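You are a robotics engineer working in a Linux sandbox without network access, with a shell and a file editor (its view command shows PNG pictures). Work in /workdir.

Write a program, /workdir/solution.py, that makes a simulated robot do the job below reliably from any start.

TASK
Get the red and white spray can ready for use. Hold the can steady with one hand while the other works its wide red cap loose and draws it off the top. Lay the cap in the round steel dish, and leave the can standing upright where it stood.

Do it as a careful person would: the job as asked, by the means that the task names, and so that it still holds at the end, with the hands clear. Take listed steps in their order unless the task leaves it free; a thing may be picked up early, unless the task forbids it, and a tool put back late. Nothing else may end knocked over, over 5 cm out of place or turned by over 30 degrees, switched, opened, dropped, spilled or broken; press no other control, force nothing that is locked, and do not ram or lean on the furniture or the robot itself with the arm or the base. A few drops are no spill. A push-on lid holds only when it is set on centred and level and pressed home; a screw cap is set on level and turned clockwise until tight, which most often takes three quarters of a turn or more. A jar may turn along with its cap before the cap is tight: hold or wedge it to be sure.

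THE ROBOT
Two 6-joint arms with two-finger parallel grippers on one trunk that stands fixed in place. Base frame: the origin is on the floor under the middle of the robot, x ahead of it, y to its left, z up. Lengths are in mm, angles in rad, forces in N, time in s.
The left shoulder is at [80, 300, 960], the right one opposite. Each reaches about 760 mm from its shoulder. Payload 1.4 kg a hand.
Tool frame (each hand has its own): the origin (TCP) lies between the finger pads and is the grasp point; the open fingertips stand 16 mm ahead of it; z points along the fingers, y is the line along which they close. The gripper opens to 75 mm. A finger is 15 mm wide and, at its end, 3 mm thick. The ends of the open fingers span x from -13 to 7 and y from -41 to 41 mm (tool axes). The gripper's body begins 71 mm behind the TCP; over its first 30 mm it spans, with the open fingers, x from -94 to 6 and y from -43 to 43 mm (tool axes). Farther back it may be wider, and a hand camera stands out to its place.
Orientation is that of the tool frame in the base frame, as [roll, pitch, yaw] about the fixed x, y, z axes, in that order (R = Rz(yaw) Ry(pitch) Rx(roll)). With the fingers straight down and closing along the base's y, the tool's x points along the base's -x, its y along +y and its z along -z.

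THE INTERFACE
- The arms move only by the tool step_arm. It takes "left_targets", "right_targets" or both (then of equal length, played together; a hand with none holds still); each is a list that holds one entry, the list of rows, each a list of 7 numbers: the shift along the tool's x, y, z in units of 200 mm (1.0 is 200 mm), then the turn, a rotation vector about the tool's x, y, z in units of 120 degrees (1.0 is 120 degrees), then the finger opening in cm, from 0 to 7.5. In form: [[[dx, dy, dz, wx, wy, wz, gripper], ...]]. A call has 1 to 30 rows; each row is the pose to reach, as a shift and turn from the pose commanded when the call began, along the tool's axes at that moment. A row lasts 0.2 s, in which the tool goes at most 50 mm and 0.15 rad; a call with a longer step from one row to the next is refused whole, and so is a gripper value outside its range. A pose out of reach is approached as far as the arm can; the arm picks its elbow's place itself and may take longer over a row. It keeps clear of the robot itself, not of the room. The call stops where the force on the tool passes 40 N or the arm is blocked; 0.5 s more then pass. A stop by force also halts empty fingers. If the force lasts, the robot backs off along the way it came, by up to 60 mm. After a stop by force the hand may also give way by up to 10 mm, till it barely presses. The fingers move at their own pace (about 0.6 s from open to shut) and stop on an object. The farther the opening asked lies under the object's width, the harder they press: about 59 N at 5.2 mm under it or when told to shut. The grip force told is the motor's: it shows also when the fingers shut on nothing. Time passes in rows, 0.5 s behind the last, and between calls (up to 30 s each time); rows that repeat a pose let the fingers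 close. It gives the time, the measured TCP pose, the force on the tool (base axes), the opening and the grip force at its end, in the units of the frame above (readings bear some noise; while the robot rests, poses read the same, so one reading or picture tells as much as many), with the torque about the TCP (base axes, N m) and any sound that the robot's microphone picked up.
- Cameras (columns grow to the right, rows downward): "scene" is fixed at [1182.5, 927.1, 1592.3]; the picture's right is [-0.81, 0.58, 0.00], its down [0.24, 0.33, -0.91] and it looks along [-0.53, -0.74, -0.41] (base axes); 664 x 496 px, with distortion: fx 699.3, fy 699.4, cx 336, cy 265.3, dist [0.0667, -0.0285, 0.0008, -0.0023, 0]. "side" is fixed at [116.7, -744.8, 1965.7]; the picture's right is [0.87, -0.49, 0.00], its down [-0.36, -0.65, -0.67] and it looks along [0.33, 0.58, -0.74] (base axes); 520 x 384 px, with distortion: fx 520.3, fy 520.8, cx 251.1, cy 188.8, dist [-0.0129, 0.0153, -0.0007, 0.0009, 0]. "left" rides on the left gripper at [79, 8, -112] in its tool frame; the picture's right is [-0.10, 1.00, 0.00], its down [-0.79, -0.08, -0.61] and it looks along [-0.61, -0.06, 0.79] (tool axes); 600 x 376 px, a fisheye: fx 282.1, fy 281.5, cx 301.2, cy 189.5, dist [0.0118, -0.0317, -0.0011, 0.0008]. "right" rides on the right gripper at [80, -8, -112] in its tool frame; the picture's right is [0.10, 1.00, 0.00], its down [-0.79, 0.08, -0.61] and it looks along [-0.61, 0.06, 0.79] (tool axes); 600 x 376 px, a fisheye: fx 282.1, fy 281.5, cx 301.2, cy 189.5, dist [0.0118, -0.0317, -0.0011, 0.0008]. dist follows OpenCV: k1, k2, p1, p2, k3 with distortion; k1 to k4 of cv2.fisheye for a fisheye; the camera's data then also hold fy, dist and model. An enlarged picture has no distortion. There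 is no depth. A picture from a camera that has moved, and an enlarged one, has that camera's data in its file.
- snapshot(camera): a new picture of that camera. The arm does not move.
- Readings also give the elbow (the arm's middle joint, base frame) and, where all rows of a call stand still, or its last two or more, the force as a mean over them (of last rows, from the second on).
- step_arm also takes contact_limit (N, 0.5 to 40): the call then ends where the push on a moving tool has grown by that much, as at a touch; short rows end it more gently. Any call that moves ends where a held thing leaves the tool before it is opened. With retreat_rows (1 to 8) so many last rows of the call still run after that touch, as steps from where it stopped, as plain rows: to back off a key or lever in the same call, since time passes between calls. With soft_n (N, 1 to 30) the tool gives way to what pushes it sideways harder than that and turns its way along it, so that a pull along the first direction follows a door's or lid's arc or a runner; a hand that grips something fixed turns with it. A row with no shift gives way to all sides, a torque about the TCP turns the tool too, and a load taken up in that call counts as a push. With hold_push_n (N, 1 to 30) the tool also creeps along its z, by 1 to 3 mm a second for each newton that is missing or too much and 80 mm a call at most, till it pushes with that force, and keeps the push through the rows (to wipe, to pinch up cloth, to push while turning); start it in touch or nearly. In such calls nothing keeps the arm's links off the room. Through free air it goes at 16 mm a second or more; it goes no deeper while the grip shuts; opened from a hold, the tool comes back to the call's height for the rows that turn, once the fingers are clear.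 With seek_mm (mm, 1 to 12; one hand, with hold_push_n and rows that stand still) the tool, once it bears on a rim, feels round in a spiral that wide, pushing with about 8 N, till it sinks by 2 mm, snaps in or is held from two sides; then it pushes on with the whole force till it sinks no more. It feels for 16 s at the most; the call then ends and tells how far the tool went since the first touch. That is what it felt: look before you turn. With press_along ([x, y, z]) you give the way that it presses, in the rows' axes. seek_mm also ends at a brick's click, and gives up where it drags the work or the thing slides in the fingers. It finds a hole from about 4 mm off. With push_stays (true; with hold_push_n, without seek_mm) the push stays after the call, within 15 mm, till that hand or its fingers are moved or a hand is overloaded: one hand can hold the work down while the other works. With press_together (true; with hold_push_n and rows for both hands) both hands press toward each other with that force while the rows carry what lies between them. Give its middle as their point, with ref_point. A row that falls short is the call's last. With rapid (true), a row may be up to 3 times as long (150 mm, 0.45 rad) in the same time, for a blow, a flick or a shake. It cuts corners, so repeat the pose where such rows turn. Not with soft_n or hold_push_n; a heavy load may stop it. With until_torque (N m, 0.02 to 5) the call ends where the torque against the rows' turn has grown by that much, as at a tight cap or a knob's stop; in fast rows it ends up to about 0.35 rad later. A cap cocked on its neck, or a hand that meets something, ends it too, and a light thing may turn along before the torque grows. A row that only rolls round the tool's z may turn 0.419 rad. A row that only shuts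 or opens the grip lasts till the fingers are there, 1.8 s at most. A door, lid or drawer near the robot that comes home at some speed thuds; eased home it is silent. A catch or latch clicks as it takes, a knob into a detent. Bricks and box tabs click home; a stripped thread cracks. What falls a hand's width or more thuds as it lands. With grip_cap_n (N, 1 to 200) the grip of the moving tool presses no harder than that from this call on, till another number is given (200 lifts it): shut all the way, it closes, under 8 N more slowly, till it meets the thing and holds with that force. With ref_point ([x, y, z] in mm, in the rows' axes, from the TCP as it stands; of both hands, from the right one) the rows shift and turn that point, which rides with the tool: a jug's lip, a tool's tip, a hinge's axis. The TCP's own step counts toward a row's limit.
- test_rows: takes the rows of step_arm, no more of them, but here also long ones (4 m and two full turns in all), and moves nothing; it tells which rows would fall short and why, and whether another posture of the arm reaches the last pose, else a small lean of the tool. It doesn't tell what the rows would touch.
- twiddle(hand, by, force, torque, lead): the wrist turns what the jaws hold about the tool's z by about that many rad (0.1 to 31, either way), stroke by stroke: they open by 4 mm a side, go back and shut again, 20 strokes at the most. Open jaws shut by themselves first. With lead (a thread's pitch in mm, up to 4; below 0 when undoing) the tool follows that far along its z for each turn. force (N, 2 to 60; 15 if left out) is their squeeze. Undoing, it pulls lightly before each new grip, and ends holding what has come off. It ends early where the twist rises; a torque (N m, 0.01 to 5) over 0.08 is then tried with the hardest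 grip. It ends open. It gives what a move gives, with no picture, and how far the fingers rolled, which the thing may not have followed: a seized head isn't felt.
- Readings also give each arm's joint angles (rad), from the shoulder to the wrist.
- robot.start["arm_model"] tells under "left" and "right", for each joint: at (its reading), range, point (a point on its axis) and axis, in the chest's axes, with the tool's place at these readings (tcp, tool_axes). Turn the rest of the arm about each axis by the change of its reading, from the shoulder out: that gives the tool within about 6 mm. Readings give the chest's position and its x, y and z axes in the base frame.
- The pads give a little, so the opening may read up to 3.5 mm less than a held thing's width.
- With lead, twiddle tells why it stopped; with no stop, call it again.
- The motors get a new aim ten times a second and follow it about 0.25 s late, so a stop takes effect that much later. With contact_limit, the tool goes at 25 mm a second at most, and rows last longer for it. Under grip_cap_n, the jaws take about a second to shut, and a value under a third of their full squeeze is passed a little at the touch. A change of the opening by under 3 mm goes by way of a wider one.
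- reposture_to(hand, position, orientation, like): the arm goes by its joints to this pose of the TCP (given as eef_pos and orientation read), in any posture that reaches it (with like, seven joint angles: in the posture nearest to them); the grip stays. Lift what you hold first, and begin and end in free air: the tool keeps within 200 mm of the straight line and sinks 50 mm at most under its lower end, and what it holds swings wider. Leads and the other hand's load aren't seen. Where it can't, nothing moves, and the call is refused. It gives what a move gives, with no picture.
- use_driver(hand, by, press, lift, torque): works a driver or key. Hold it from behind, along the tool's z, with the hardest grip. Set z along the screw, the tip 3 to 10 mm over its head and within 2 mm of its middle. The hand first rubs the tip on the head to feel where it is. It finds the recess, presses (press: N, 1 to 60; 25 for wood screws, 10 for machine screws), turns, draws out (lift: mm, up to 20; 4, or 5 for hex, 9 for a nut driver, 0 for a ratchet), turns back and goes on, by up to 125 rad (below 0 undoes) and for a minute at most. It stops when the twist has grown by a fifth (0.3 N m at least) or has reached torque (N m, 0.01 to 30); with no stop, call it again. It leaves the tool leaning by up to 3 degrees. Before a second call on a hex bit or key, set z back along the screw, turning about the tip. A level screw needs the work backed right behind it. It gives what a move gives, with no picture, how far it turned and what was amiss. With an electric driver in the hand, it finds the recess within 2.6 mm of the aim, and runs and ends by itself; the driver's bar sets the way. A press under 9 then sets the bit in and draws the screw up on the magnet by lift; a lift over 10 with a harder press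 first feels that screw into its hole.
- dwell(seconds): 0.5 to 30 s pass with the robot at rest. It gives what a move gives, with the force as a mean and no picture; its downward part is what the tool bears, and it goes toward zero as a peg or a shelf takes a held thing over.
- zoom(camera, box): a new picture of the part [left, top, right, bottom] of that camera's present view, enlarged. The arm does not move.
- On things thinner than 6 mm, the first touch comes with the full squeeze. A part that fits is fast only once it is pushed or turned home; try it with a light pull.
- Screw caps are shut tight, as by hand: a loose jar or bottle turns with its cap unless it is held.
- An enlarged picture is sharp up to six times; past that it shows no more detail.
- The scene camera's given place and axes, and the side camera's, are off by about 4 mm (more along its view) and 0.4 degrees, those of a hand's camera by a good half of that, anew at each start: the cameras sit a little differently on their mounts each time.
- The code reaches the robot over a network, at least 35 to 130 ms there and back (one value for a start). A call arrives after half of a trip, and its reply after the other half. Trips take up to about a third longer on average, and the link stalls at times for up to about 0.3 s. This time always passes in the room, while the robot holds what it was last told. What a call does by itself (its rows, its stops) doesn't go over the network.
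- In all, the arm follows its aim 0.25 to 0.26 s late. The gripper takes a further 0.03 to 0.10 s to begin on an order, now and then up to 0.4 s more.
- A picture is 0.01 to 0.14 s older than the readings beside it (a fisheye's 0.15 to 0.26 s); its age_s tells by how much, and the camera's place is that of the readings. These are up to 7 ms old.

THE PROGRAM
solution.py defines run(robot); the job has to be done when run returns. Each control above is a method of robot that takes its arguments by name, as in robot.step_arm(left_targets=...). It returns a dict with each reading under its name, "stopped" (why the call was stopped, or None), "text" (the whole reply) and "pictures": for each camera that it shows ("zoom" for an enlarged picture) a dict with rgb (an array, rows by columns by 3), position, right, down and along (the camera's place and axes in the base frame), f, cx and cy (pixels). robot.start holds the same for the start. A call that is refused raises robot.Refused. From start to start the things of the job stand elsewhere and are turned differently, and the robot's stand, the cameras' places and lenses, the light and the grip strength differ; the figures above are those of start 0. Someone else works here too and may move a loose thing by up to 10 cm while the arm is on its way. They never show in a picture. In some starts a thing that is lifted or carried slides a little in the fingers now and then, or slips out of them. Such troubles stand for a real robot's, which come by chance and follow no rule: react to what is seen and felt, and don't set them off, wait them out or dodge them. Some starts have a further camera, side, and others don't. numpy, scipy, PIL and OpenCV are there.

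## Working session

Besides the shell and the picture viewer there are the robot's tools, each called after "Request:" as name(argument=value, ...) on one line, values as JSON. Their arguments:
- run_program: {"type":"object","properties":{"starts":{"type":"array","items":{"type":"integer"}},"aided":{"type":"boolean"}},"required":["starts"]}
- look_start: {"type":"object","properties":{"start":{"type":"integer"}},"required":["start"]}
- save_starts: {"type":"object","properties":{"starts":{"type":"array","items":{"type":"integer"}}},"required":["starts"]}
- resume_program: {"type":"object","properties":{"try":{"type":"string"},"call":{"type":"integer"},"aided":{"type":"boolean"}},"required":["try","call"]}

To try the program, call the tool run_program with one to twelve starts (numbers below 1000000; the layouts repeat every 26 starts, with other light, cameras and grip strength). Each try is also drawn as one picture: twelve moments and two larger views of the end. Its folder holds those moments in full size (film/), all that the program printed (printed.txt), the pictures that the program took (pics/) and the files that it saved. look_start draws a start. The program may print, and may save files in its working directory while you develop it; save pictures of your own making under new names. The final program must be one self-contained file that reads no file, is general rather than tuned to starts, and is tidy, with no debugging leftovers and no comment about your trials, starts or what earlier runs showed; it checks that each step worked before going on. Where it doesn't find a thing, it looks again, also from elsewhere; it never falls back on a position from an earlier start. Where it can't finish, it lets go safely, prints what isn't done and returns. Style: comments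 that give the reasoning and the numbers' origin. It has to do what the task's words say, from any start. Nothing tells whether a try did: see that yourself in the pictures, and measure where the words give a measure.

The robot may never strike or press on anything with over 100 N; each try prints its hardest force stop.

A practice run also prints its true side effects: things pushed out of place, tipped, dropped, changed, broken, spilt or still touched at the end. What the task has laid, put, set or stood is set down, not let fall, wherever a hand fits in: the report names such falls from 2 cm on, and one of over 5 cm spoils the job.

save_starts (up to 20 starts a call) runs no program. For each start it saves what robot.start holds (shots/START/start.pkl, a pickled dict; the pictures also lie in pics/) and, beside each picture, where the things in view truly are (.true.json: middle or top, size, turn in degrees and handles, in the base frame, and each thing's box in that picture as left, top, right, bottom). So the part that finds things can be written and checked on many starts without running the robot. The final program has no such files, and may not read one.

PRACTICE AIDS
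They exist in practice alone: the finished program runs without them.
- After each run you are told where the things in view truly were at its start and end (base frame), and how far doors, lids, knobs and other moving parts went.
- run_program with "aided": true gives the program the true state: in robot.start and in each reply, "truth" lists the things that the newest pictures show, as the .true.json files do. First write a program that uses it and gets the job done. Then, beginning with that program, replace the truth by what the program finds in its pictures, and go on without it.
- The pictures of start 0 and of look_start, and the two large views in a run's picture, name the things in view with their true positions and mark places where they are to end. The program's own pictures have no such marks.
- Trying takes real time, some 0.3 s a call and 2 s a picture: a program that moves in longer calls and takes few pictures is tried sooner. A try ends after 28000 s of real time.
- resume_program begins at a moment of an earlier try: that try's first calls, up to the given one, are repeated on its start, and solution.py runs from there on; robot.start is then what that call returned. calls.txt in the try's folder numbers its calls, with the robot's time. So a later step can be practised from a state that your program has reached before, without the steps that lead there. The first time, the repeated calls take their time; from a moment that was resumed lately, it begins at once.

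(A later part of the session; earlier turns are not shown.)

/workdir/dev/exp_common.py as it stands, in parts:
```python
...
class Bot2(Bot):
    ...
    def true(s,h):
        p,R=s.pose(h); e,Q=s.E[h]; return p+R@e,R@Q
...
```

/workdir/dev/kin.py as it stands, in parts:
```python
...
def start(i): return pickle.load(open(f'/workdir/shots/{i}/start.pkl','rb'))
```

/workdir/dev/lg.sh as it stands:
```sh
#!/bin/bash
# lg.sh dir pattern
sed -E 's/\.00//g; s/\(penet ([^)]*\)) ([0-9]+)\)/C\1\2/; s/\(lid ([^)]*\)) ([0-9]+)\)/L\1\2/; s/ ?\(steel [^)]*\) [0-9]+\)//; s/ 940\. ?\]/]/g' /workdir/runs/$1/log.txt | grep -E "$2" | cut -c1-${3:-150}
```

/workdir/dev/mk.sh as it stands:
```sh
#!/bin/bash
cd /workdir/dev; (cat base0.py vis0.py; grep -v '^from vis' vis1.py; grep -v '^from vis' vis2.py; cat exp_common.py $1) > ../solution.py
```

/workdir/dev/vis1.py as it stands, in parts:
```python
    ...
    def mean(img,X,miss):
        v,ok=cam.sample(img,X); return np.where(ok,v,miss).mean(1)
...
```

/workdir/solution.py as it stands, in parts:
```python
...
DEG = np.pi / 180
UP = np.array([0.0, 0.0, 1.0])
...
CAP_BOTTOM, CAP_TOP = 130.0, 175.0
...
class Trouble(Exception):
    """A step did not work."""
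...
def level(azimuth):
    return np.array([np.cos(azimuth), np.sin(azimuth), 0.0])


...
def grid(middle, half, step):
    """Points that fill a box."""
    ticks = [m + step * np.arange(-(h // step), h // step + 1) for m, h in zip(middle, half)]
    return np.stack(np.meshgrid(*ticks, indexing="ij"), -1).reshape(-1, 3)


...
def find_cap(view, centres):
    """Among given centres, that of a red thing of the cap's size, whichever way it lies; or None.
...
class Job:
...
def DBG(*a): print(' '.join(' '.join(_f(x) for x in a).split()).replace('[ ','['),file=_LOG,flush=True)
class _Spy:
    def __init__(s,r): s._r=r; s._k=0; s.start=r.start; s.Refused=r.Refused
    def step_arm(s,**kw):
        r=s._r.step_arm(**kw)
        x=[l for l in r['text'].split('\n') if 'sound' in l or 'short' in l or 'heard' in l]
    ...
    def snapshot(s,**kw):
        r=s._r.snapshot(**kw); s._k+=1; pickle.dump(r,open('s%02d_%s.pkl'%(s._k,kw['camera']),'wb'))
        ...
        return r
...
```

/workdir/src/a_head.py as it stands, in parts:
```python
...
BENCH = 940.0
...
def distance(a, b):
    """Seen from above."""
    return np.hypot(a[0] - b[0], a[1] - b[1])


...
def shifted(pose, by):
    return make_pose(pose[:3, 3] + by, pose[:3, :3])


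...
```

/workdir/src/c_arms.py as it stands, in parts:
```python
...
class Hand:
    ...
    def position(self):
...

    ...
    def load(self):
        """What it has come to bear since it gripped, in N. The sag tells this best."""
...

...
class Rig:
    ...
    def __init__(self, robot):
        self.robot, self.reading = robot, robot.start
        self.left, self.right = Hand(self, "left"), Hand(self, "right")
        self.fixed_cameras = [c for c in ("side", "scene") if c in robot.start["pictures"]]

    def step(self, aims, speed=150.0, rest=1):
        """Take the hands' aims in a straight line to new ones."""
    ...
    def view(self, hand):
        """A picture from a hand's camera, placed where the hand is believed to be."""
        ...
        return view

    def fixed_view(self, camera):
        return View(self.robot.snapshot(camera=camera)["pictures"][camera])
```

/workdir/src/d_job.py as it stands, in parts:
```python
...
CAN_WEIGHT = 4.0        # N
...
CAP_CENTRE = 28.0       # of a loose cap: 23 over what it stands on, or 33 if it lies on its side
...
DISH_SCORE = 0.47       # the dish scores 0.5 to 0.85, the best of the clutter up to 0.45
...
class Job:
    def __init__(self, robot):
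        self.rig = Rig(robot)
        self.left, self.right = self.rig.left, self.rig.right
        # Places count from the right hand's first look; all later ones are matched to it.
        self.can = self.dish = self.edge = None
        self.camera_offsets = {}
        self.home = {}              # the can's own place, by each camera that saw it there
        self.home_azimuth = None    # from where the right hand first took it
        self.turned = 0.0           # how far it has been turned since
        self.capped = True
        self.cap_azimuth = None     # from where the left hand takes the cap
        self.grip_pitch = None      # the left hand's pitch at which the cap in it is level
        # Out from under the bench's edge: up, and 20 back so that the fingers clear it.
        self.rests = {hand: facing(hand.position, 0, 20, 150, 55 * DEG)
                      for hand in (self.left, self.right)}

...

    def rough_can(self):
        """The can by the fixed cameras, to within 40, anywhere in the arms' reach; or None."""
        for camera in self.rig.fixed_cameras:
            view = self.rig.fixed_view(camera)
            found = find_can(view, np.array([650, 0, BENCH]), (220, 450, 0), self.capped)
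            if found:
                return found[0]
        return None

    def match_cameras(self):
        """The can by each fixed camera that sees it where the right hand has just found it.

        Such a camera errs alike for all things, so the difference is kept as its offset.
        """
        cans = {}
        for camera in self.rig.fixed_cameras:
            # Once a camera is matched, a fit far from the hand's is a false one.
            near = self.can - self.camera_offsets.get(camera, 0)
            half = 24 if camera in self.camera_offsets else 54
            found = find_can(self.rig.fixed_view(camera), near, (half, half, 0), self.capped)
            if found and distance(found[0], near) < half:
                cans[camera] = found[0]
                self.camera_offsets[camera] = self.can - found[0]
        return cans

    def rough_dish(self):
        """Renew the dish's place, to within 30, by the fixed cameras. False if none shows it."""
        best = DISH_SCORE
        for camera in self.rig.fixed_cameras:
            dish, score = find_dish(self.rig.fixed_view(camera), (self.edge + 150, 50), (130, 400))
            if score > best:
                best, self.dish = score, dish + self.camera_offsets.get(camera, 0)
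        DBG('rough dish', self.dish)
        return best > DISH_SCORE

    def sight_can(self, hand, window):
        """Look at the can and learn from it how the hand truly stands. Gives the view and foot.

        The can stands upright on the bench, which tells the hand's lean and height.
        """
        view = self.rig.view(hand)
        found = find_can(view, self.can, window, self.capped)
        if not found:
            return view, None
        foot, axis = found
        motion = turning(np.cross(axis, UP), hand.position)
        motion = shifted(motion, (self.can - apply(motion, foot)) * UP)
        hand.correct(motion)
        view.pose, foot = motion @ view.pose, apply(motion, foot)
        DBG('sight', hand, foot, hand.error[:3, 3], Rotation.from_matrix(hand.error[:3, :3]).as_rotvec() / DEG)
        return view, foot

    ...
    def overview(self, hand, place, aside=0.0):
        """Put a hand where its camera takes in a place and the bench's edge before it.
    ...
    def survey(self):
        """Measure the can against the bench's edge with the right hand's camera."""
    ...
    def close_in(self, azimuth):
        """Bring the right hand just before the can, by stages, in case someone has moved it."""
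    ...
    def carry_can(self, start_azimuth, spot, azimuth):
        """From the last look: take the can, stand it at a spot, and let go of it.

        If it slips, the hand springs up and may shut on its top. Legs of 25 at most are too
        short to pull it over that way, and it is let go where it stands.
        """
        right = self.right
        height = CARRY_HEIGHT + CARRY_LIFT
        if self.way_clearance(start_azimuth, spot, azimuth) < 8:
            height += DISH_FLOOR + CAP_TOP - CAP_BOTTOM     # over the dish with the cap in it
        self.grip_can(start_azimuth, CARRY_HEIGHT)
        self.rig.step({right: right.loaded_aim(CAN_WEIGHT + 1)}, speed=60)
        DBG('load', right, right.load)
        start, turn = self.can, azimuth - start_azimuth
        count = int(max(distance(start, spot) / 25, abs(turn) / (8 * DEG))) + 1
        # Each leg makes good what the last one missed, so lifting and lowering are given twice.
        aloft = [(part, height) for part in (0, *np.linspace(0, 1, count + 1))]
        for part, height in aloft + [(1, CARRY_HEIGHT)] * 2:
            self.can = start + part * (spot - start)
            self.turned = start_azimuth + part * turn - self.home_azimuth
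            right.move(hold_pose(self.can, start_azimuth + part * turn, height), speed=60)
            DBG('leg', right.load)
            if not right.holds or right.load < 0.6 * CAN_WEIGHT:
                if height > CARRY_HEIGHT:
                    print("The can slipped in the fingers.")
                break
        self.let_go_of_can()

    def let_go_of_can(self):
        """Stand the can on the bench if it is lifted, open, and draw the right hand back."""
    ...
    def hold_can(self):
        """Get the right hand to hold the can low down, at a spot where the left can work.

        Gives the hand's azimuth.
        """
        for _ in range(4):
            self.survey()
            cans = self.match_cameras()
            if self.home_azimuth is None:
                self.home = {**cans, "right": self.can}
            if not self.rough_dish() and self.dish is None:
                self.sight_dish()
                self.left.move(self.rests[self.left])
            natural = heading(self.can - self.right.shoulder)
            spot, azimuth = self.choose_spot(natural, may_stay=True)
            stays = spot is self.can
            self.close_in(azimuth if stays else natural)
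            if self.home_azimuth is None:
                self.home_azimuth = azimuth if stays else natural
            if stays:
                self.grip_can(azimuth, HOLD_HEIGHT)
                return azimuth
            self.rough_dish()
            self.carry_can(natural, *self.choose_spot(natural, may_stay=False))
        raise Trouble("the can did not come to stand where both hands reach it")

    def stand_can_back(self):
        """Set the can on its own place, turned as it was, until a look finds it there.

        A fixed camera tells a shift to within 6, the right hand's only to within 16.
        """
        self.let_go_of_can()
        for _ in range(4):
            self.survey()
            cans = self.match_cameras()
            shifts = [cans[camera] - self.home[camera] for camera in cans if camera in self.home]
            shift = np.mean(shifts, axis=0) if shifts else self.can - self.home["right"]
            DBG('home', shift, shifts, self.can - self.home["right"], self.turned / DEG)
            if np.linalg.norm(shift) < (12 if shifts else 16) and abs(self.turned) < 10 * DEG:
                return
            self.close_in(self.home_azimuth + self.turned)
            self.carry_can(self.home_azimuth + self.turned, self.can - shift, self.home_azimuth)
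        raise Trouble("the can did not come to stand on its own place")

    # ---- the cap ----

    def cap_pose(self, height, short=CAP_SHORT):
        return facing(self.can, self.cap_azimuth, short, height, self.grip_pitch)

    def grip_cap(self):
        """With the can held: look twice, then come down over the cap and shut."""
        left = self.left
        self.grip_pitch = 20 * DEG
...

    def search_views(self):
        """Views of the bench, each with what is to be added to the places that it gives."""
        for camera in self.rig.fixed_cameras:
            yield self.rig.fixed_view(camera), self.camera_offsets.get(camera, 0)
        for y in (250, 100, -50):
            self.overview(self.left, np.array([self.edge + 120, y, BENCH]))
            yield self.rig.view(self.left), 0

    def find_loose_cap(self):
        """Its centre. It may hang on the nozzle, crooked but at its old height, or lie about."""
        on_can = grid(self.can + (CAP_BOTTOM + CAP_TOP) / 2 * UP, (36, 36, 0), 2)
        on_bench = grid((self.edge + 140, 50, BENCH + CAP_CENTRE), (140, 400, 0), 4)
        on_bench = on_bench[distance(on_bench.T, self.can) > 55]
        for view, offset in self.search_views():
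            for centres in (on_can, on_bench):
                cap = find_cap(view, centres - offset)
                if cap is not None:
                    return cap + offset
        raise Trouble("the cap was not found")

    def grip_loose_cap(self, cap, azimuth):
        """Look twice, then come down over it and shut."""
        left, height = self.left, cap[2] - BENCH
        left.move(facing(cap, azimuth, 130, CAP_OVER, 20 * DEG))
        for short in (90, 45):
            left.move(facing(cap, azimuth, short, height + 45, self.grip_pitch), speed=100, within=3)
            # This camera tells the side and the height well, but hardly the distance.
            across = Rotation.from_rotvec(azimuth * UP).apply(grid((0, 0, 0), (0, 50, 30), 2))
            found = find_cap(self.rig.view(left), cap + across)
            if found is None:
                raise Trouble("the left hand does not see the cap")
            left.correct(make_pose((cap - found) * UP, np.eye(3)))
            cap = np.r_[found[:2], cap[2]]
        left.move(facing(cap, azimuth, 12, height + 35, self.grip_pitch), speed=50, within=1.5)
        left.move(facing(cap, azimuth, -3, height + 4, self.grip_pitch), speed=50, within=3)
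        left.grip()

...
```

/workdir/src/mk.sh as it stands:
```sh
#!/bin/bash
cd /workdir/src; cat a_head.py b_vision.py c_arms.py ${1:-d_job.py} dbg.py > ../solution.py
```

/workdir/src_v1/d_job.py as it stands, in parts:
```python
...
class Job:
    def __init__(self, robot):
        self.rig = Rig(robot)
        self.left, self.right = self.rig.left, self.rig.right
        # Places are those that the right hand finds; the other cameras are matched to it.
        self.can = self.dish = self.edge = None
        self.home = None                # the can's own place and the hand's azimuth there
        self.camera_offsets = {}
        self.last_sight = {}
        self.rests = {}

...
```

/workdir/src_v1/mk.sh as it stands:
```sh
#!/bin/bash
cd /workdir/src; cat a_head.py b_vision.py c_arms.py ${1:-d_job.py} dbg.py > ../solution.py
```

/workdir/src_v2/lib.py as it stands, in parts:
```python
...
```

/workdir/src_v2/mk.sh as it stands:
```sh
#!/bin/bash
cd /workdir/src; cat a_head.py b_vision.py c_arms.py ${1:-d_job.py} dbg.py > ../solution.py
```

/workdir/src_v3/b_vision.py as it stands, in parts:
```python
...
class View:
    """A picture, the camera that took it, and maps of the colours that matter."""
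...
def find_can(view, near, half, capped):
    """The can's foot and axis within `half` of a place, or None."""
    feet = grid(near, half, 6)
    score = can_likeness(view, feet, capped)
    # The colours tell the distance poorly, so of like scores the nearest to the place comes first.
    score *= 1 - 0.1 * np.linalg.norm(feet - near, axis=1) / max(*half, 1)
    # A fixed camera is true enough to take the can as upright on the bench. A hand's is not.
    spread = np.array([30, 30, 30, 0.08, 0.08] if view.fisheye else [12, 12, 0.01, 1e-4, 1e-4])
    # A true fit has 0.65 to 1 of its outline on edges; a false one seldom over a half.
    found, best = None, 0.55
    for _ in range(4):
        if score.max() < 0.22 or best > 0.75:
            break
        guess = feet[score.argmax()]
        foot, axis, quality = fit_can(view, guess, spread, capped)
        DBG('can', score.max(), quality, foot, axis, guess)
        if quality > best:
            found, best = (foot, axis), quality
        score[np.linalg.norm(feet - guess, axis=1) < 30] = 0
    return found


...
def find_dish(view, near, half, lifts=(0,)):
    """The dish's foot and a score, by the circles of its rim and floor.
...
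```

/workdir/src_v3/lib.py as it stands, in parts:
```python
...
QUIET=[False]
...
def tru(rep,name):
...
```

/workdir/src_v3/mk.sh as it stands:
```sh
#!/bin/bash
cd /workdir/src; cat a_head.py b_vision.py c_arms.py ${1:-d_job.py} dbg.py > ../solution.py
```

View /workdir/runs/031_start144/film.png

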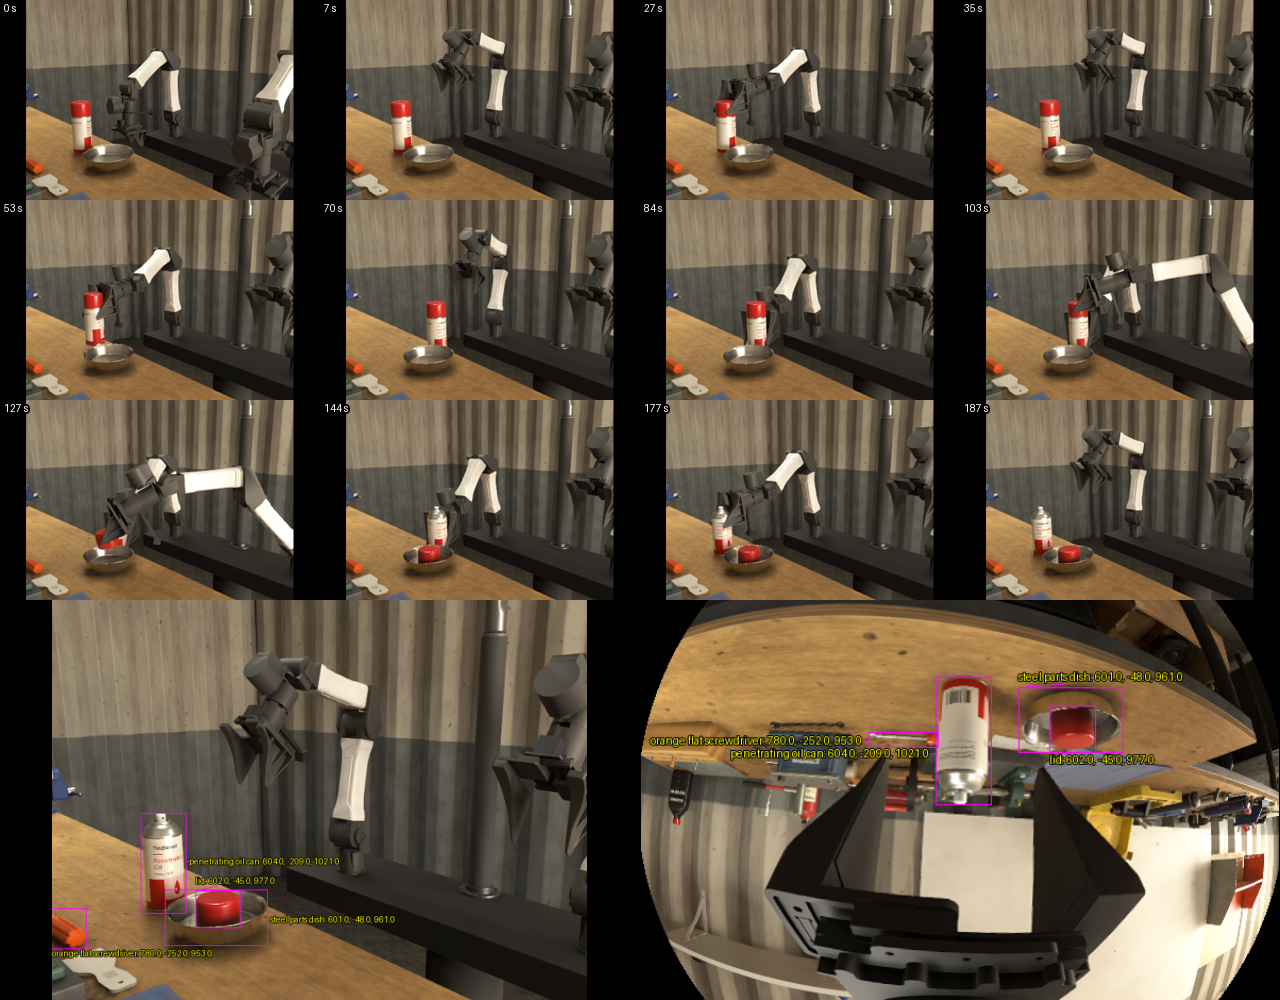

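```bash
cd /workdir; dev/lg.sh 031_start144 '^(snap [0-9]+ (scene|side)|can|dish|rough|survey)' 120 | grep -A6 -E 'scene|survey' | grep -v '^--' | head -70; python3 - <<'E'
import pickle
r=pickle.load(open('/workdir/runs/031_start144/s01_scene.pkl','rb')); p=r['pictures']['scene']; print({k:v for k,v in p.items() if k!='rgb'},p['rgb'].shape)
E
grep -h dishmoved runs/031*/log.txt | tr '\n' ' '
```

```text
survey [603.93 -220.97] 483.93
snap 3 side (C(597 -222 1021)0 L(597 -222 1093)0)
can 0.53 0.91 [595.03 -227.48] [0. 0. 1.] [591.93 -226.97]
snap 4 scene (C(597 -222 1021)0 L(597 -222 1093)0)
can 0.90 0.42 [617.63 -178.65] [-0. 0. 1.] [609.93 -184.97]
can 0.59 0.47 [614.77 -184.27] [-0. 0. 1.] [597.93 -214.97]
can 0.37 0.44 [621.71 -161.68] [0. -0. 1.] [633.93 -166.97]
can 0.37 0.45 [614.28 -185.24] [-0. 0. 1.] [579.93 -244.97]
snap 5 side (C(597 -222 1021)0 L(597 -222 1093)0)
dish ([594.93 -64.] 0.46)
snap 6 scene (C(597 -222 1021)0 L(597 -222 1093)0)
dish ([609.93 -29.] 0.58)
rough dish [609.93 -29.]
can 0.94 0.99 [602.94 -221.3 937.61] [-0.01 0. 1. ] [597.93 -220.97]
can 0.75 0.92 [602.85 -220.67 939.2 ] [0.01 0. 1. ] [597.93 -220.97 934. ]
can 0.72 0.92 [603.35 -221.59 936.12] [-0.01 -0. 1. ] [609.93 -220.97]
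snap 10 side (C(597 -222 1021)0 L(597 -222 1093)0)
snap 11 scene (C(597 -222 1021)0 L(597 -222 1093)0)
dish ([609.93 -29.] 0.57)
rough dish [609.93 -29.]
can 0.97 0.96 [562.66 -219.7 919.24] [0.05 0.03 1. ] [559.43 -216.97 928. ]
survey [573.93 -216.75] 483.93
snap 13 side (C(568 -217 1021)0 L(568 -217 1093)0)
can 0.64 0.84 [565.97 -222.09] [-0. 0. 1.] [565.03 -223.27]
snap 14 scene (C(568 -217 1021)0 L(568 -217 1093)0)
can 0.89 0.45 [587.47 -171.93] [0. -0. 1.] [585.93 -174.75]
can 0.58 0.45 [587.3 -172.25] [0. -0. 1.] [567.93 -210.75]
can 0.34 0.62 [559.88 -227.25] [0. -0. 1.] [549.93 -234.75]
can 0.31 0.45 [587.35 -171.89] [0. -0. 1.] [555.93 -174.75]
snap 15 side (C(568 -217 1021)0 L(568 -217 1093)0)
dish ([589.93 -64.] 0.40)
snap 16 scene (C(568 -217 1021)0 L(568 -217 1093)0)
dish ([609.93 -29.] 0.58)
rough dish [623.97 -18.5]
can 0.92 0.96 [573.03 -217.05 938.41] [0. 0. 1.] [567.93 -216.75]
can 0.77 0.91 [573.68 -217.83 938.79] [0.01 -0. 1. ] [591.93 -210.75]
can 0.70 0.85 [575.95 -215.34 936.92] [-0.02 -0.01 1. ] [585.93 -216.75 946. ]
snap 20 side (C(568 -217 1021)0 L(568 -217 1093)0)
snap 21 scene (C(568 -217 1021)0 L(568 -217 1093)0)
dish ([609.93 -29.] 0.56)
rough dish [623.97 -18.5]
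can 0.93 0.93 [509.07 -136.82 920.65] [0.04 0.04 1. ] [513.93 -128.75 922. ]
survey [521.93 -136.62] 483.93
snap 23 side (C(516 -131 1021)0 L(516 -131 1093)0)
can 0.68 0.84 [513.72 -136.29] [0. 0. 1.] [513.97 -135.96]
snap 24 scene (C(516 -131 1021)0 L(516 -131 1093)0)
can 0.54 0.43 [538.93 -93.89] [0. 0. 1.] [507.88 -135.12]
can 0.26 0.49 [537.62 -93.24] [0. 0. 1.] [531.88 -153.12]
can 0.25 0.54 [498.05 -153.27] [0. -0. 1.] [489.88 -159.12]
snap 25 side (C(516 -131 1021)0 L(516 -131 1093)0)
dish ([599.93 -59.] 0.44)
snap 26 scene (C(516 -131 1021)0 L(516 -131 1093)0)
dish ([614.93 -21.5] 0.56)
rough dish [628.97 -11.]
can 0.80 0.78 [521.03 -126.43 939.78] [0.04 -0.02 1. ] [569.93 -100.62]
can 0.80 0.79 [520.85 -136.97 936.98] [-0. 0.01 1. ] [551.93 -112.62 946. ]
can 0.60 0.86 [523.42 -136.56 934.71] [-0.01 -0.02 1. ] [527.93 -130.62]
can 0.80 0.75 [520.55 -135.51 968.33] [-0.05 0.02 1. ] [521.93 -136.62 970. ]
snap 35 scene (C(515 -128 1022)3 L(606 -44 1034)13)
dish ([614.93 -21.5] 0.49)
rough dish [628.97 -11.]
dishmoved 47.86
dish ([601.97 -53.] 0.70)
snap 37 side (C(515 -128 1022)3 L(605 -46 1033)12)
dish ([599.93 -56.5] 0.46)
snap 38 scene (C(515 -128 1022)3 L(605 -46 1033)12)
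dish ([614.93 -21.5] 0.49)
rough dish [628.97 -11.]
dishmoved 49.93
can 0.95 0.91 [502.67 -138.36 922.55] [0.02 0.03 1. ] [533.93 -124.62 898. ]
dishmoved 6.08 dishmoved 11.05 dishmoved 8.63 dishmoved 11.10 dishmoved 7.21 dishmoved 7.19 dishmoved 8.56 dishmoved 13.21 dishmoved 47.86 dishmoved 49.93 dishmoved 5.32 Traceback (most recent call last):
  File "<stdin>", line 2, in <module>
FileNotFoundError: [Errno 2] No such file or directory: '/workdir/runs/031_start144/s01_scene.pkl'
```

```bash
cd /workdir; cat > dev/legs.py <<'E'
import glob,re,sys,numpy as np
ok=[]
for d in sorted(glob.glob('/workdir/runs/0*_*')):
    n=int(d.split('/')[-1][:3])
    if not int(sys.argv[1])<=n<=int(sys.argv[2]) or n in(21,22): continue
    try: L=open(d+'/log.txt').read().split('\n')
    except: continue
    cur=None
    for i,l in enumerate(L):
        if l.startswith('load'): cur=[]
        elif l.startswith('leg') and cur is not None:
            v=[np.array(x.split(),float) for x in re.findall(r'\[([^\]]*)\]',L[i-1])]
            cur.append((v[0][2]-v[4][2],float(l.split()[1]),v[4][2],v[1][1]))
        elif l.startswith('jaws') and cur:
            c=np.array(cur); up=c[c[:,2]>1045]
            slip=c[-1,2]>1045
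            if slip: print(d.split('/')[-1],' '.join('%+.0f/%.1f'%(a,b) for a,b,_,_ in c))
            else: ok.append((up[:,0].max(),up[:,1].min(),up[:,1].max(),np.max(-np.diff(up[:,1])),d.split('/')[-1]))
            cur=None
o=np.array([x[:4] for x in ok]); print(len(o),'overshoot',np.percentile(o[:,0],[50,90,97,100]).round(1),'minload',np.percentile(o[:,1],[50,10,3,0]).round(1),'maxload',np.percentile(o[:,2],[50,90,97,100]).round(1),'drop',np.percentile(o[:,3],[50,90,97,100]).round(1))
print([x for x in ok if x[0]>11])
E
python3 dev/legs.py 18 31; ls shots | tr '\n' ' '
```

```text
018_start20 -13/6.2 -2/6.5 +0/6.5 +3/6.1 +11/4.8 +2/4.6 +2/4.4 +2/4.1 +1/4.0
018_start20 -4/5.3 -2/5.5 -1/5.7 -2/5.8 +0/5.8 -0/5.8 +0/5.8 +27/2.4
018_start24 -13/6.3 -3/6.6 +9/5.5 -0/5.7 -0/5.8 +0/5.8 +1/5.7 +8/4.7 +2/4.4 -2/4.7 -1/4.8
018_start24 -11/6.1 +0/6.0 +8/5.0 -4/5.5 -2/5.6 +0/5.6 -0/5.6 +1/5.5 +7/4.6 +2/4.3 +2/4.0
018_start25 +17/2.7 +17/0.8
018_start25 -10/6.0 -3/6.3 +11/5.0 +3/4.5 +4/4.0 -0/4.1 +0/4.1
018_start25 -3/5.0 -2/5.2 -4/5.7 -1/5.8 +1/5.8 -1/5.9
018_start40 -13/6.6 -1/6.7 +7/5.9 +2/5.8 +3/5.6 +2/5.5 -0/5.5
018_start40 -5/5.1 -2/5.4 +6/4.3 -1/4.3 -1/4.2 +1/3.9 +2/3.6 -0/3.6
018_start8 -14/6.7 +0/6.6 +1/6.5 +3/6.0 +6/5.2 +4/4.7 +1/4.5 -1/4.6 +0/4.5 -1/4.6 +1/4.4 +1/4.3
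018_start8 -14/6.4 -2/6.6 +9/5.5 -0/5.6 +1/5.5 -1/5.7 +3/5.3 +1/5.3 -1/5.5 -0/5.5 -0/5.5 -0/5.5
018_start8 -13/6.6 +36/1.5
018_start8 +12/3.0 +12/1.5
018_start8 +9/3.5 +8/2.3
018_start8 -13/6.6 +2/6.2 +12/4.4 +2/4.1
019_start11 -12/6.1 -5/6.6 +10/5.5 -4/6.0 +1/5.9 -1/6.1 +2/6.0 +1/5.8
019_start11 -14/6.3 +0/6.3 +9/5.1 +4/4.5 +1/4.3 +1/4.1 -1/4.1 -1/4.2
019_start12 -12/6.4 -1/6.5 +2/6.3 +3/6.0 +8/4.9 +0/4.9
019_start12 -8/5.9 -3/6.3 +2/5.8 +3/5.2 +4/4.7 +1/4.5
019_start15 -12/6.2 +1/6.1 +4/5.7 +2/5.6 +2/5.4
019_start15 -11/6.3 -2/6.5 +12/4.7 +2/4.3 +1/4.2
019_start22 -14/6.5 +31/2.4 +30/-1.3
019_start22 -16/6.8 -1/6.9 +10/5.5 +4/5.0 -0/5.0 +2/4.8 +2/4.5 -0/4.6
019_start22 -15/6.6 -6/7.4 +10/6.1 -1/6.2 +4/5.8 -5/6.4 +1/6.3 +1/6.2
019_start29 -7/5.5 -5/6.1 +2/5.9 +1/5.9 -0/6.1 +1/6.1 +3/5.8 -2/6.1 -2/6.4
019_start29 -10/6.0 -1/6.1 +10/4.8 +4/4.2 +3/3.8 -2/3.9 -2/4.0 +1/3.8 -0/3.9
019_start30 -15/6.8 -1/6.8 +12/5.2 +5/4.5 +0/4.5 +1/4.3 -5/5.0 +4/4.4 -4/4.9 +3/4.3 -2/4.5 +2/4.2
019_start30 -12/6.2 +0/6.1 +5/5.6 +1/5.6 +3/5.3 -1/5.5 +1/5.5 -1/5.7 +2/5.5 +1/5.3 +1/5.3 +0/5.3
019_start30 -11/6.3 -1/6.4 +10/4.8 +2/4.5
019_start31 -14/6.7 -3/6.9 +12/5.4 -2/5.9 -2/6.1
019_start31 -11/6.4 +2/6.2 +10/4.6 -1/4.6 +1/4.4
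019_start32 -15/7.0 -5/7.7 +12/5.8 +0/5.8 -0/5.8 +2/5.5 -0/5.5 -3/6.0
019_start32 -8/5.6 -0/5.7 +7/4.7 +3/4.3 -1/4.5 -1/4.7 -1/4.8 +4/4.3
019_start46 -12/6.2 -6/6.9 +2/6.6 +4/6.2 +5/5.7 +8/4.7 +1/4.6 +2/4.4 -0/4.5
019_start46 -11/5.8 -4/6.3 +8/5.2 -4/5.7 +2/5.4 +2/5.2 +1/5.1 +0/5.0 -2/5.3
019_start9 -14/6.6 +1/6.4 +13/4.7 +1/4.6 +2/4.2 +0/4.1 +0/4.0 -2/4.2 +2/4.0 +2/3.8
019_start9 +2/4.5 -0/4.6 -11/6.0 +36/1.7
019_start9 -3/5.0 -3/5.4 -1/5.6 +0/5.7 +0/5.7 +0/5.8 +0/5.8 +0/5.8
023_start107 -9/5.7 -7/6.6 +7/5.9 +1/6.0 +0/6.0 +1/6.1 +31/2.3
023_start108 -9/5.9 -7/6.7 +9/5.7 +1/5.7
023_start112 -6/5.5 -4/6.0
024_start114 +14/3.1 +14/1.7
024_start42 -13/6.1
031_start144 -15/6.8 +24/3.4 +24/0.2
56 overshoot [ 7.4 16.1 18.8 22.2] minload [4.6 3.8 3.6 3.5] maxload [6.3 6.8 7.  7.2] drop [1.  2.  2.4 2.7]
[(np.float64(11.700000000000045), np.float64(3.72), np.float64(5.87), np.float64(1.5), '023_start101'), (np.float64(12.299999999999955), np.float64(4.53), np.float64(6.86), np.float64(1.54), '023_start102'), (np.float64(17.0), np.float64(4.17), np.float64(6.33), np.float64(2.09), '023_start103'), (np.float64(17.700000000000045), np.float64(4.16), np.float64(7.04), np.float64(2.0999999999999996), '023_start104'), (np.float64(15.299999999999955), np.float64(3.76), np.float64(5.94), np.float64(2.0100000000000002), '023_start105'), (np.float64(12.799999999999955), np.float64(3.83), np.float64(6.2), np.float64(1.6900000000000004), '023_start107'), (np.float64(11.799999999999955), np.float64(4.53), np.float64(6.97), np.float64(1.67), '023_start108'), (np.float64(17.90000000000009), np.float64(3.56), np.float64(5.94), np.float64(2.2900000000000005), '024_start105'), (np.float64(11.700000000000045), np.float64(5.27), np.float64(6.92), np.float64(1.6100000000000003), '024_start109'), (np.float64(19.5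), np.float64(3.81), np.float64(6.61), np.float64(2.48), '024_start114'), (np.float64(18.5), np.float64(4.36), np.float64(7.19), np.float64(2.2199999999999998), '031_start104'), (np.float64(11.900000000000091), np.float64(4.4), np.float64(6.62), np.float64(1.4800000000000004), '031_start120'), (np.float64(13.700000000000045), np.float64(5.05), np.float64(6.61), np.float64(1.5600000000000005), '031_start124'), (np.float64(22.200000000000045), np.float64(3.66), np.float64(6.39), np.float64(2.7299999999999995), '031_start42')]
0 1 10 11 12 13 14 15 16 17 18 19 2 20 21 22 23 24 25 26 27 28 29 3 30 31 32 33 34 35 36 37 38 39 4 5 6 7 8 9 
```

```bash
cd /workdir; ls shots/0 shots/0/pics | head -20; python3 - <<'E'
import json,pickle
print(open('/workdir/shots/0/pics/'+sorted(__import__('os').listdir('/workdir/shots/0/pics'))[-1]).read()[:600] if 0 else '')
E
cd src; python3 - <<'E'
def sub(f,a,b):
    s=open(f).read(); assert s.count(a)==1,(f,a,s.count(a)); open(f,'w').write(s.replace(a,b))
sub('b_vision.py','''    # A fixed camera is true enough to take the can as upright on the bench. A hand's is not.
    spread = np.array([30, 30, 30, 0.08, 0.08] if view.fisheye else [12, 12, 0.01, 1e-4, 1e-4])
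''','''    # A fixed camera is true enough to take the can as upright. A hand's is not.
    spread = np.array([30, 30, 30, 0.08, 0.08] if view.fisheye
                      else [12, 12, 12 if half[2] else 0.01, 1e-4, 1e-4])
''')
E
cat > t_match.py <<'E'
from lib import *
import json,os
from multiprocessing import Pool
QUIET[0]=True
def cases():
    for d in sorted(glob.glob('/workdir/shots/*')):
        r=pickle.load(open(d+'/start.pkl','rb'))
        for cam in ('side','scene'):
            if cam in r['pictures']:
                T={}
                for f in glob.glob(d+'/pics/*.true.json'):
                    t=json.load(open(f)); t=t if isinstance(t,list) else [x for v in t.values() if isinstance(v,list) for x in v if isinstance(x,dict)]
                    for x in t: T[x['name']]=x.get('centre',x.get('middle'))
                if 'penetrating oil can' in T and 'steel parts dish' in T: yield d.split('/')[-1],cam,r['pictures'][cam],T['penetrating oil can'],T['steel parts dish']
    for d in sorted(glob.glob('/workdir/runs/0[123][0149]_*')):
        for cam in ('side','scene'):
            fs=[f for f in sorted(glob.glob(d+'/s0[2-9]_%s.pkl'%cam))]
            if fs and d.split('/')[-1][:3] in('019','020','024','031'):
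                r=pickle.load(open(fs[0],'rb')); c,e=tru(r,'penetrating oil can'),tru(r,'steel parts dish')
                if c is not None and e is not None: yield d.split('/')[-1],cam,r['pictures'][cam],c,e
def one(c):
    name,cam,pic,can,dish=c; can=np.r_[can[:2],BENCH]; out=[]
    rng=np.random.default_rng(int(abs(can.sum())*7)); hand=can+[7+6*rng.normal(),4*rng.normal(),0]
    for half in ((54,54,0),(30,30,30)):
        v=View(pic); f=find_can(v,hand,half,True)
        if not f: out+= [np.nan]*3; continue
        off=hand-f[0]
        if half[2]:
            v.pose=shifted(v.pose,off); d,s=find_dish(v,dish[:2],(110,110))
        else:
            d,s=find_dish(v,dish[:2],(110,110)); d=d+off
        out+=[np.linalg.norm(off),distance(d-(hand-can),np.array(dish)),s]
    return name,cam,out
if __name__=='__main__':
    R=Pool(os.cpu_count()).map(one,list(cases()))
    for cam in ('side','scene'):
        o=np.array([r[2] for r in R if r[1]==cam]); print(cam,len(o),'missed',np.isnan(o[:,[0,3]]).sum(0))
        for k,n in ((0,'old'),(3,'new')):
            good=o[:,k+2]>0.47
            print(' ',n,'offset',np.nanpercentile(o[:,k],[50,90,100]).round(0),'dish found',good.sum(),'err',np.percentile(o[good,k+1],[50,90,97,100]).round(1))
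    for r in R:
        if np.isnan(r[2][3]) or (r[2][5]>0.47 and r[2][4]>15): print(r[0],r[1],np.round(r[2],2))
E
nproc; time python3 t_match.py
```

```text
shots/0:
pics
start.pkl

shots/0/pics:
000_left.json
000_left.png
000_left.true.json
000_right.json
000_right.png
000_right.true.json
000_scene.json
000_scene.png
000_scene.true.json
000_side.json
000_side.png
000_side.true.json

2
side 84 missed [0 0]
  old offset [12. 20. 32.] dish found 70 err [2.8 5.2 6.3 8.1]
  new offset [12. 21. 29.] dish found 70 err [ 3.3  6.1  6.8 11.5]
scene 84 missed [2 0]
  old offset [16. 25. 40.] dish found 82 err [ 3.6 10.3 15.  15.4]
  new offset [15. 25. 29.] dish found 84 err [ 3.7  6.5  9.8 14.6]
real	1m41.622s
user	3m19.220s
sys	0m1.113s
```

```bash
cd /workdir/src; python3 - <<'E'
def sub(f,a,b):
    s=open(f).read(); assert s.count(a)==1,(f,a,s.count(a)); open(f,'w').write(s.replace(a,b))
def between(f,a,b,new):
    s=open(f).read(); i=s.index(a); j=s.index(b,i); open(f,'w').write(s[:i]+new+s[j:])
f='c_arms.py'
sub(f,'''if c in robot.start["pictures"]]
''','''if c in robot.start["pictures"]]
        self.offsets = {}       # of the fixed cameras from their given places, once learnt
''')
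sub(f,'''        return View(self.robot.snapshot(camera=camera)["pictures"][camera])
''','''        view = View(self.robot.snapshot(camera=camera)["pictures"][camera])
        view.pose = shifted(view.pose, self.offsets.get(camera, 0))
        return view
''')
f='d_job.py'
sub(f,'''        self.camera_offsets = {}
        self.home = {}              # the can's own place, by each camera that saw it there
''','''        self.home = None            # the can's own place
''')
between(f,'    def rough_can(self):','    def sight_can(self','''    def rough_can(self):
        """The can by the fixed cameras, to within 50, anywhere in the arms' reach; or None."""
        for camera in self.rig.fixed_cameras:
            view = self.rig.fixed_view(camera)
            found = find_can(view, np.array([650, 0, BENCH]), (220, 450, 6), self.capped)
            if found:
                return np.r_[found[0][:2], BENCH]
        return None

    def exact_can(self):
        """After a survey, the can's place by the fixed cameras, or else by that survey.

        A fixed camera is matched to the first survey in which it sees the can; its tilt of up to
        a degree looks like a shift of up to 30. From then on it tells places to within 6, and
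        the right hand's camera only to within 16.
        """
        places = []
        for camera in self.rig.fixed_cameras:
            matched = camera in self.rig.offsets
            window = (24, 24, 0) if matched else (30, 30, 30)
            found = find_can(self.rig.fixed_view(camera), self.can, window, self.capped)
            if found and not matched:
                self.rig.offsets[camera] = self.can - found[0]
            elif found and distance(found[0], self.can) < 24:
                places.append(found[0])
        return np.mean(places or [self.can], axis=0)

    def rough_dish(self):
        """Renew the dish's place, to within 15, by the matched cameras. False if none shows it."""
        best = DISH_SCORE
        for camera in self.rig.offsets:
            dish, score = find_dish(self.rig.fixed_view(camera), (self.edge + 150, 50), (130, 400))
            if score > best:
                best, self.dish = score, dish
        DBG('rough dish', self.dish)
        return best > DISH_SCORE

''')
sub(f,'''            cans = self.match_cameras()
            if self.home_azimuth is None:
                self.home = {**cans, "right": self.can}
''','''            if self.home_azimuth is None:
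                self.home = self.exact_can()
''')
between(f,'    def stand_can_back(self):','    # ---- the cap ----','''    def stand_can_back(self):
        """Set the can on its own place, turned as it was, until a look finds it there."""
        self.let_go_of_can()
        for _ in range(4):
            self.survey()
            shift = (self.exact_can() - self.home) * [1, 1, 0]
            DBG('home', shift, self.can - self.home, self.turned / DEG)
            if np.linalg.norm(shift) < 12 and abs(self.turned) < 10 * DEG:
                return
            self.close_in(self.home_azimuth + self.turned)
            self.carry_can(self.home_azimuth + self.turned, self.can - shift, self.home_azimuth)
        raise Trouble("the can did not come to stand on its own place")

''')
between(f,'    def search_views(self):','    def grip_loose_cap(','''    def search_views(self):
        for camera in self.rig.fixed_cameras:
            yield self.rig.fixed_view(camera)
        for y in (250, 100, -50):
            self.overview(self.left, np.array([self.edge + 120, y, BENCH]))
            yield self.rig.view(self.left)

    def find_loose_cap(self):
        """Its centre. It may hang on the nozzle, crooked but at its old height, or lie about."""
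        on_can = grid(self.can + (CAP_BOTTOM + CAP_TOP) / 2 * UP, (36, 36, 0), 2)
        on_bench = grid((self.edge + 140, 50, BENCH + CAP_CENTRE), (140, 400, 0), 4)
        on_bench = on_bench[distance(on_bench.T, self.can) > 55]
        for view in self.search_views():
            for centres in (on_can, on_bench):
                cap = find_cap(view, centres)
                if cap is not None:
                    return cap
        raise Trouble("the cap was not found")

''')
sub(f,'''            if not right.holds or right.load < 0.6 * CAN_WEIGHT:
''','''            # Friction keeps a hand that lifts under its aim, unless it has lost its load.
            sprang_up = part == 0 and right.position[2] > BENCH + height + 6
            if sprang_up or not right.holds or right.load < 0.7 * CAN_WEIGHT:
''')
E
grep -n "camera_offsets\|match_cameras" *.py | grep -v "^t_\|^x_"; ./mk.sh; python3 -c "import ast;ast.parse(open('/workdir/solution.py').read())"
```

```text
(no output)
```

```bash
cd /workdir/src; cat > shove.py <<'E'

# dev only: falsifies the program's belief once, as if the can or the dish had been moved
_close,_check,_sight=Job.close_in,Job.check_can,Job.sight_dish
def _rng(job): 
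    if not hasattr(job,'_r'): job._r=np.random.default_rng(int(job.rig.robot.start['pictures']['scene']['rgb'].astype(int).sum()))
    return job._r
def _c(self,az):
    if not hasattr(self,'_skip'):
        r=_rng(self); self._skip=int(r.integers(3)); a=az+np.pi+r.uniform(-1,1)*(np.pi if self._skip==0 else 1.7); d=r.uniform(30,100)*level(a)
        self.can=self.can+d; print('SHOVE can',self._skip,np.round(-d))
    return _close(self,az)
def _k(self,*a):
    if getattr(self,'_skip',0)>0: self._skip-=1; return
    return _check(self,*a)
def _s(self):
    _sight(self)
    if self.left.holds and not hasattr(self,'_d'):
        r=_rng(self); self._d=r.uniform(40,100)*level(r.uniform(1.2,3.2)); self.dish=self.dish+self._d; print('SHOVE dish',np.round(-self._d))
Job.close_in,Job.check_can,Job.sight_dish=_c,_k,_s
E
./mk.sh; cat shove.py >> ../solution.py
```

```text
(no output)
```

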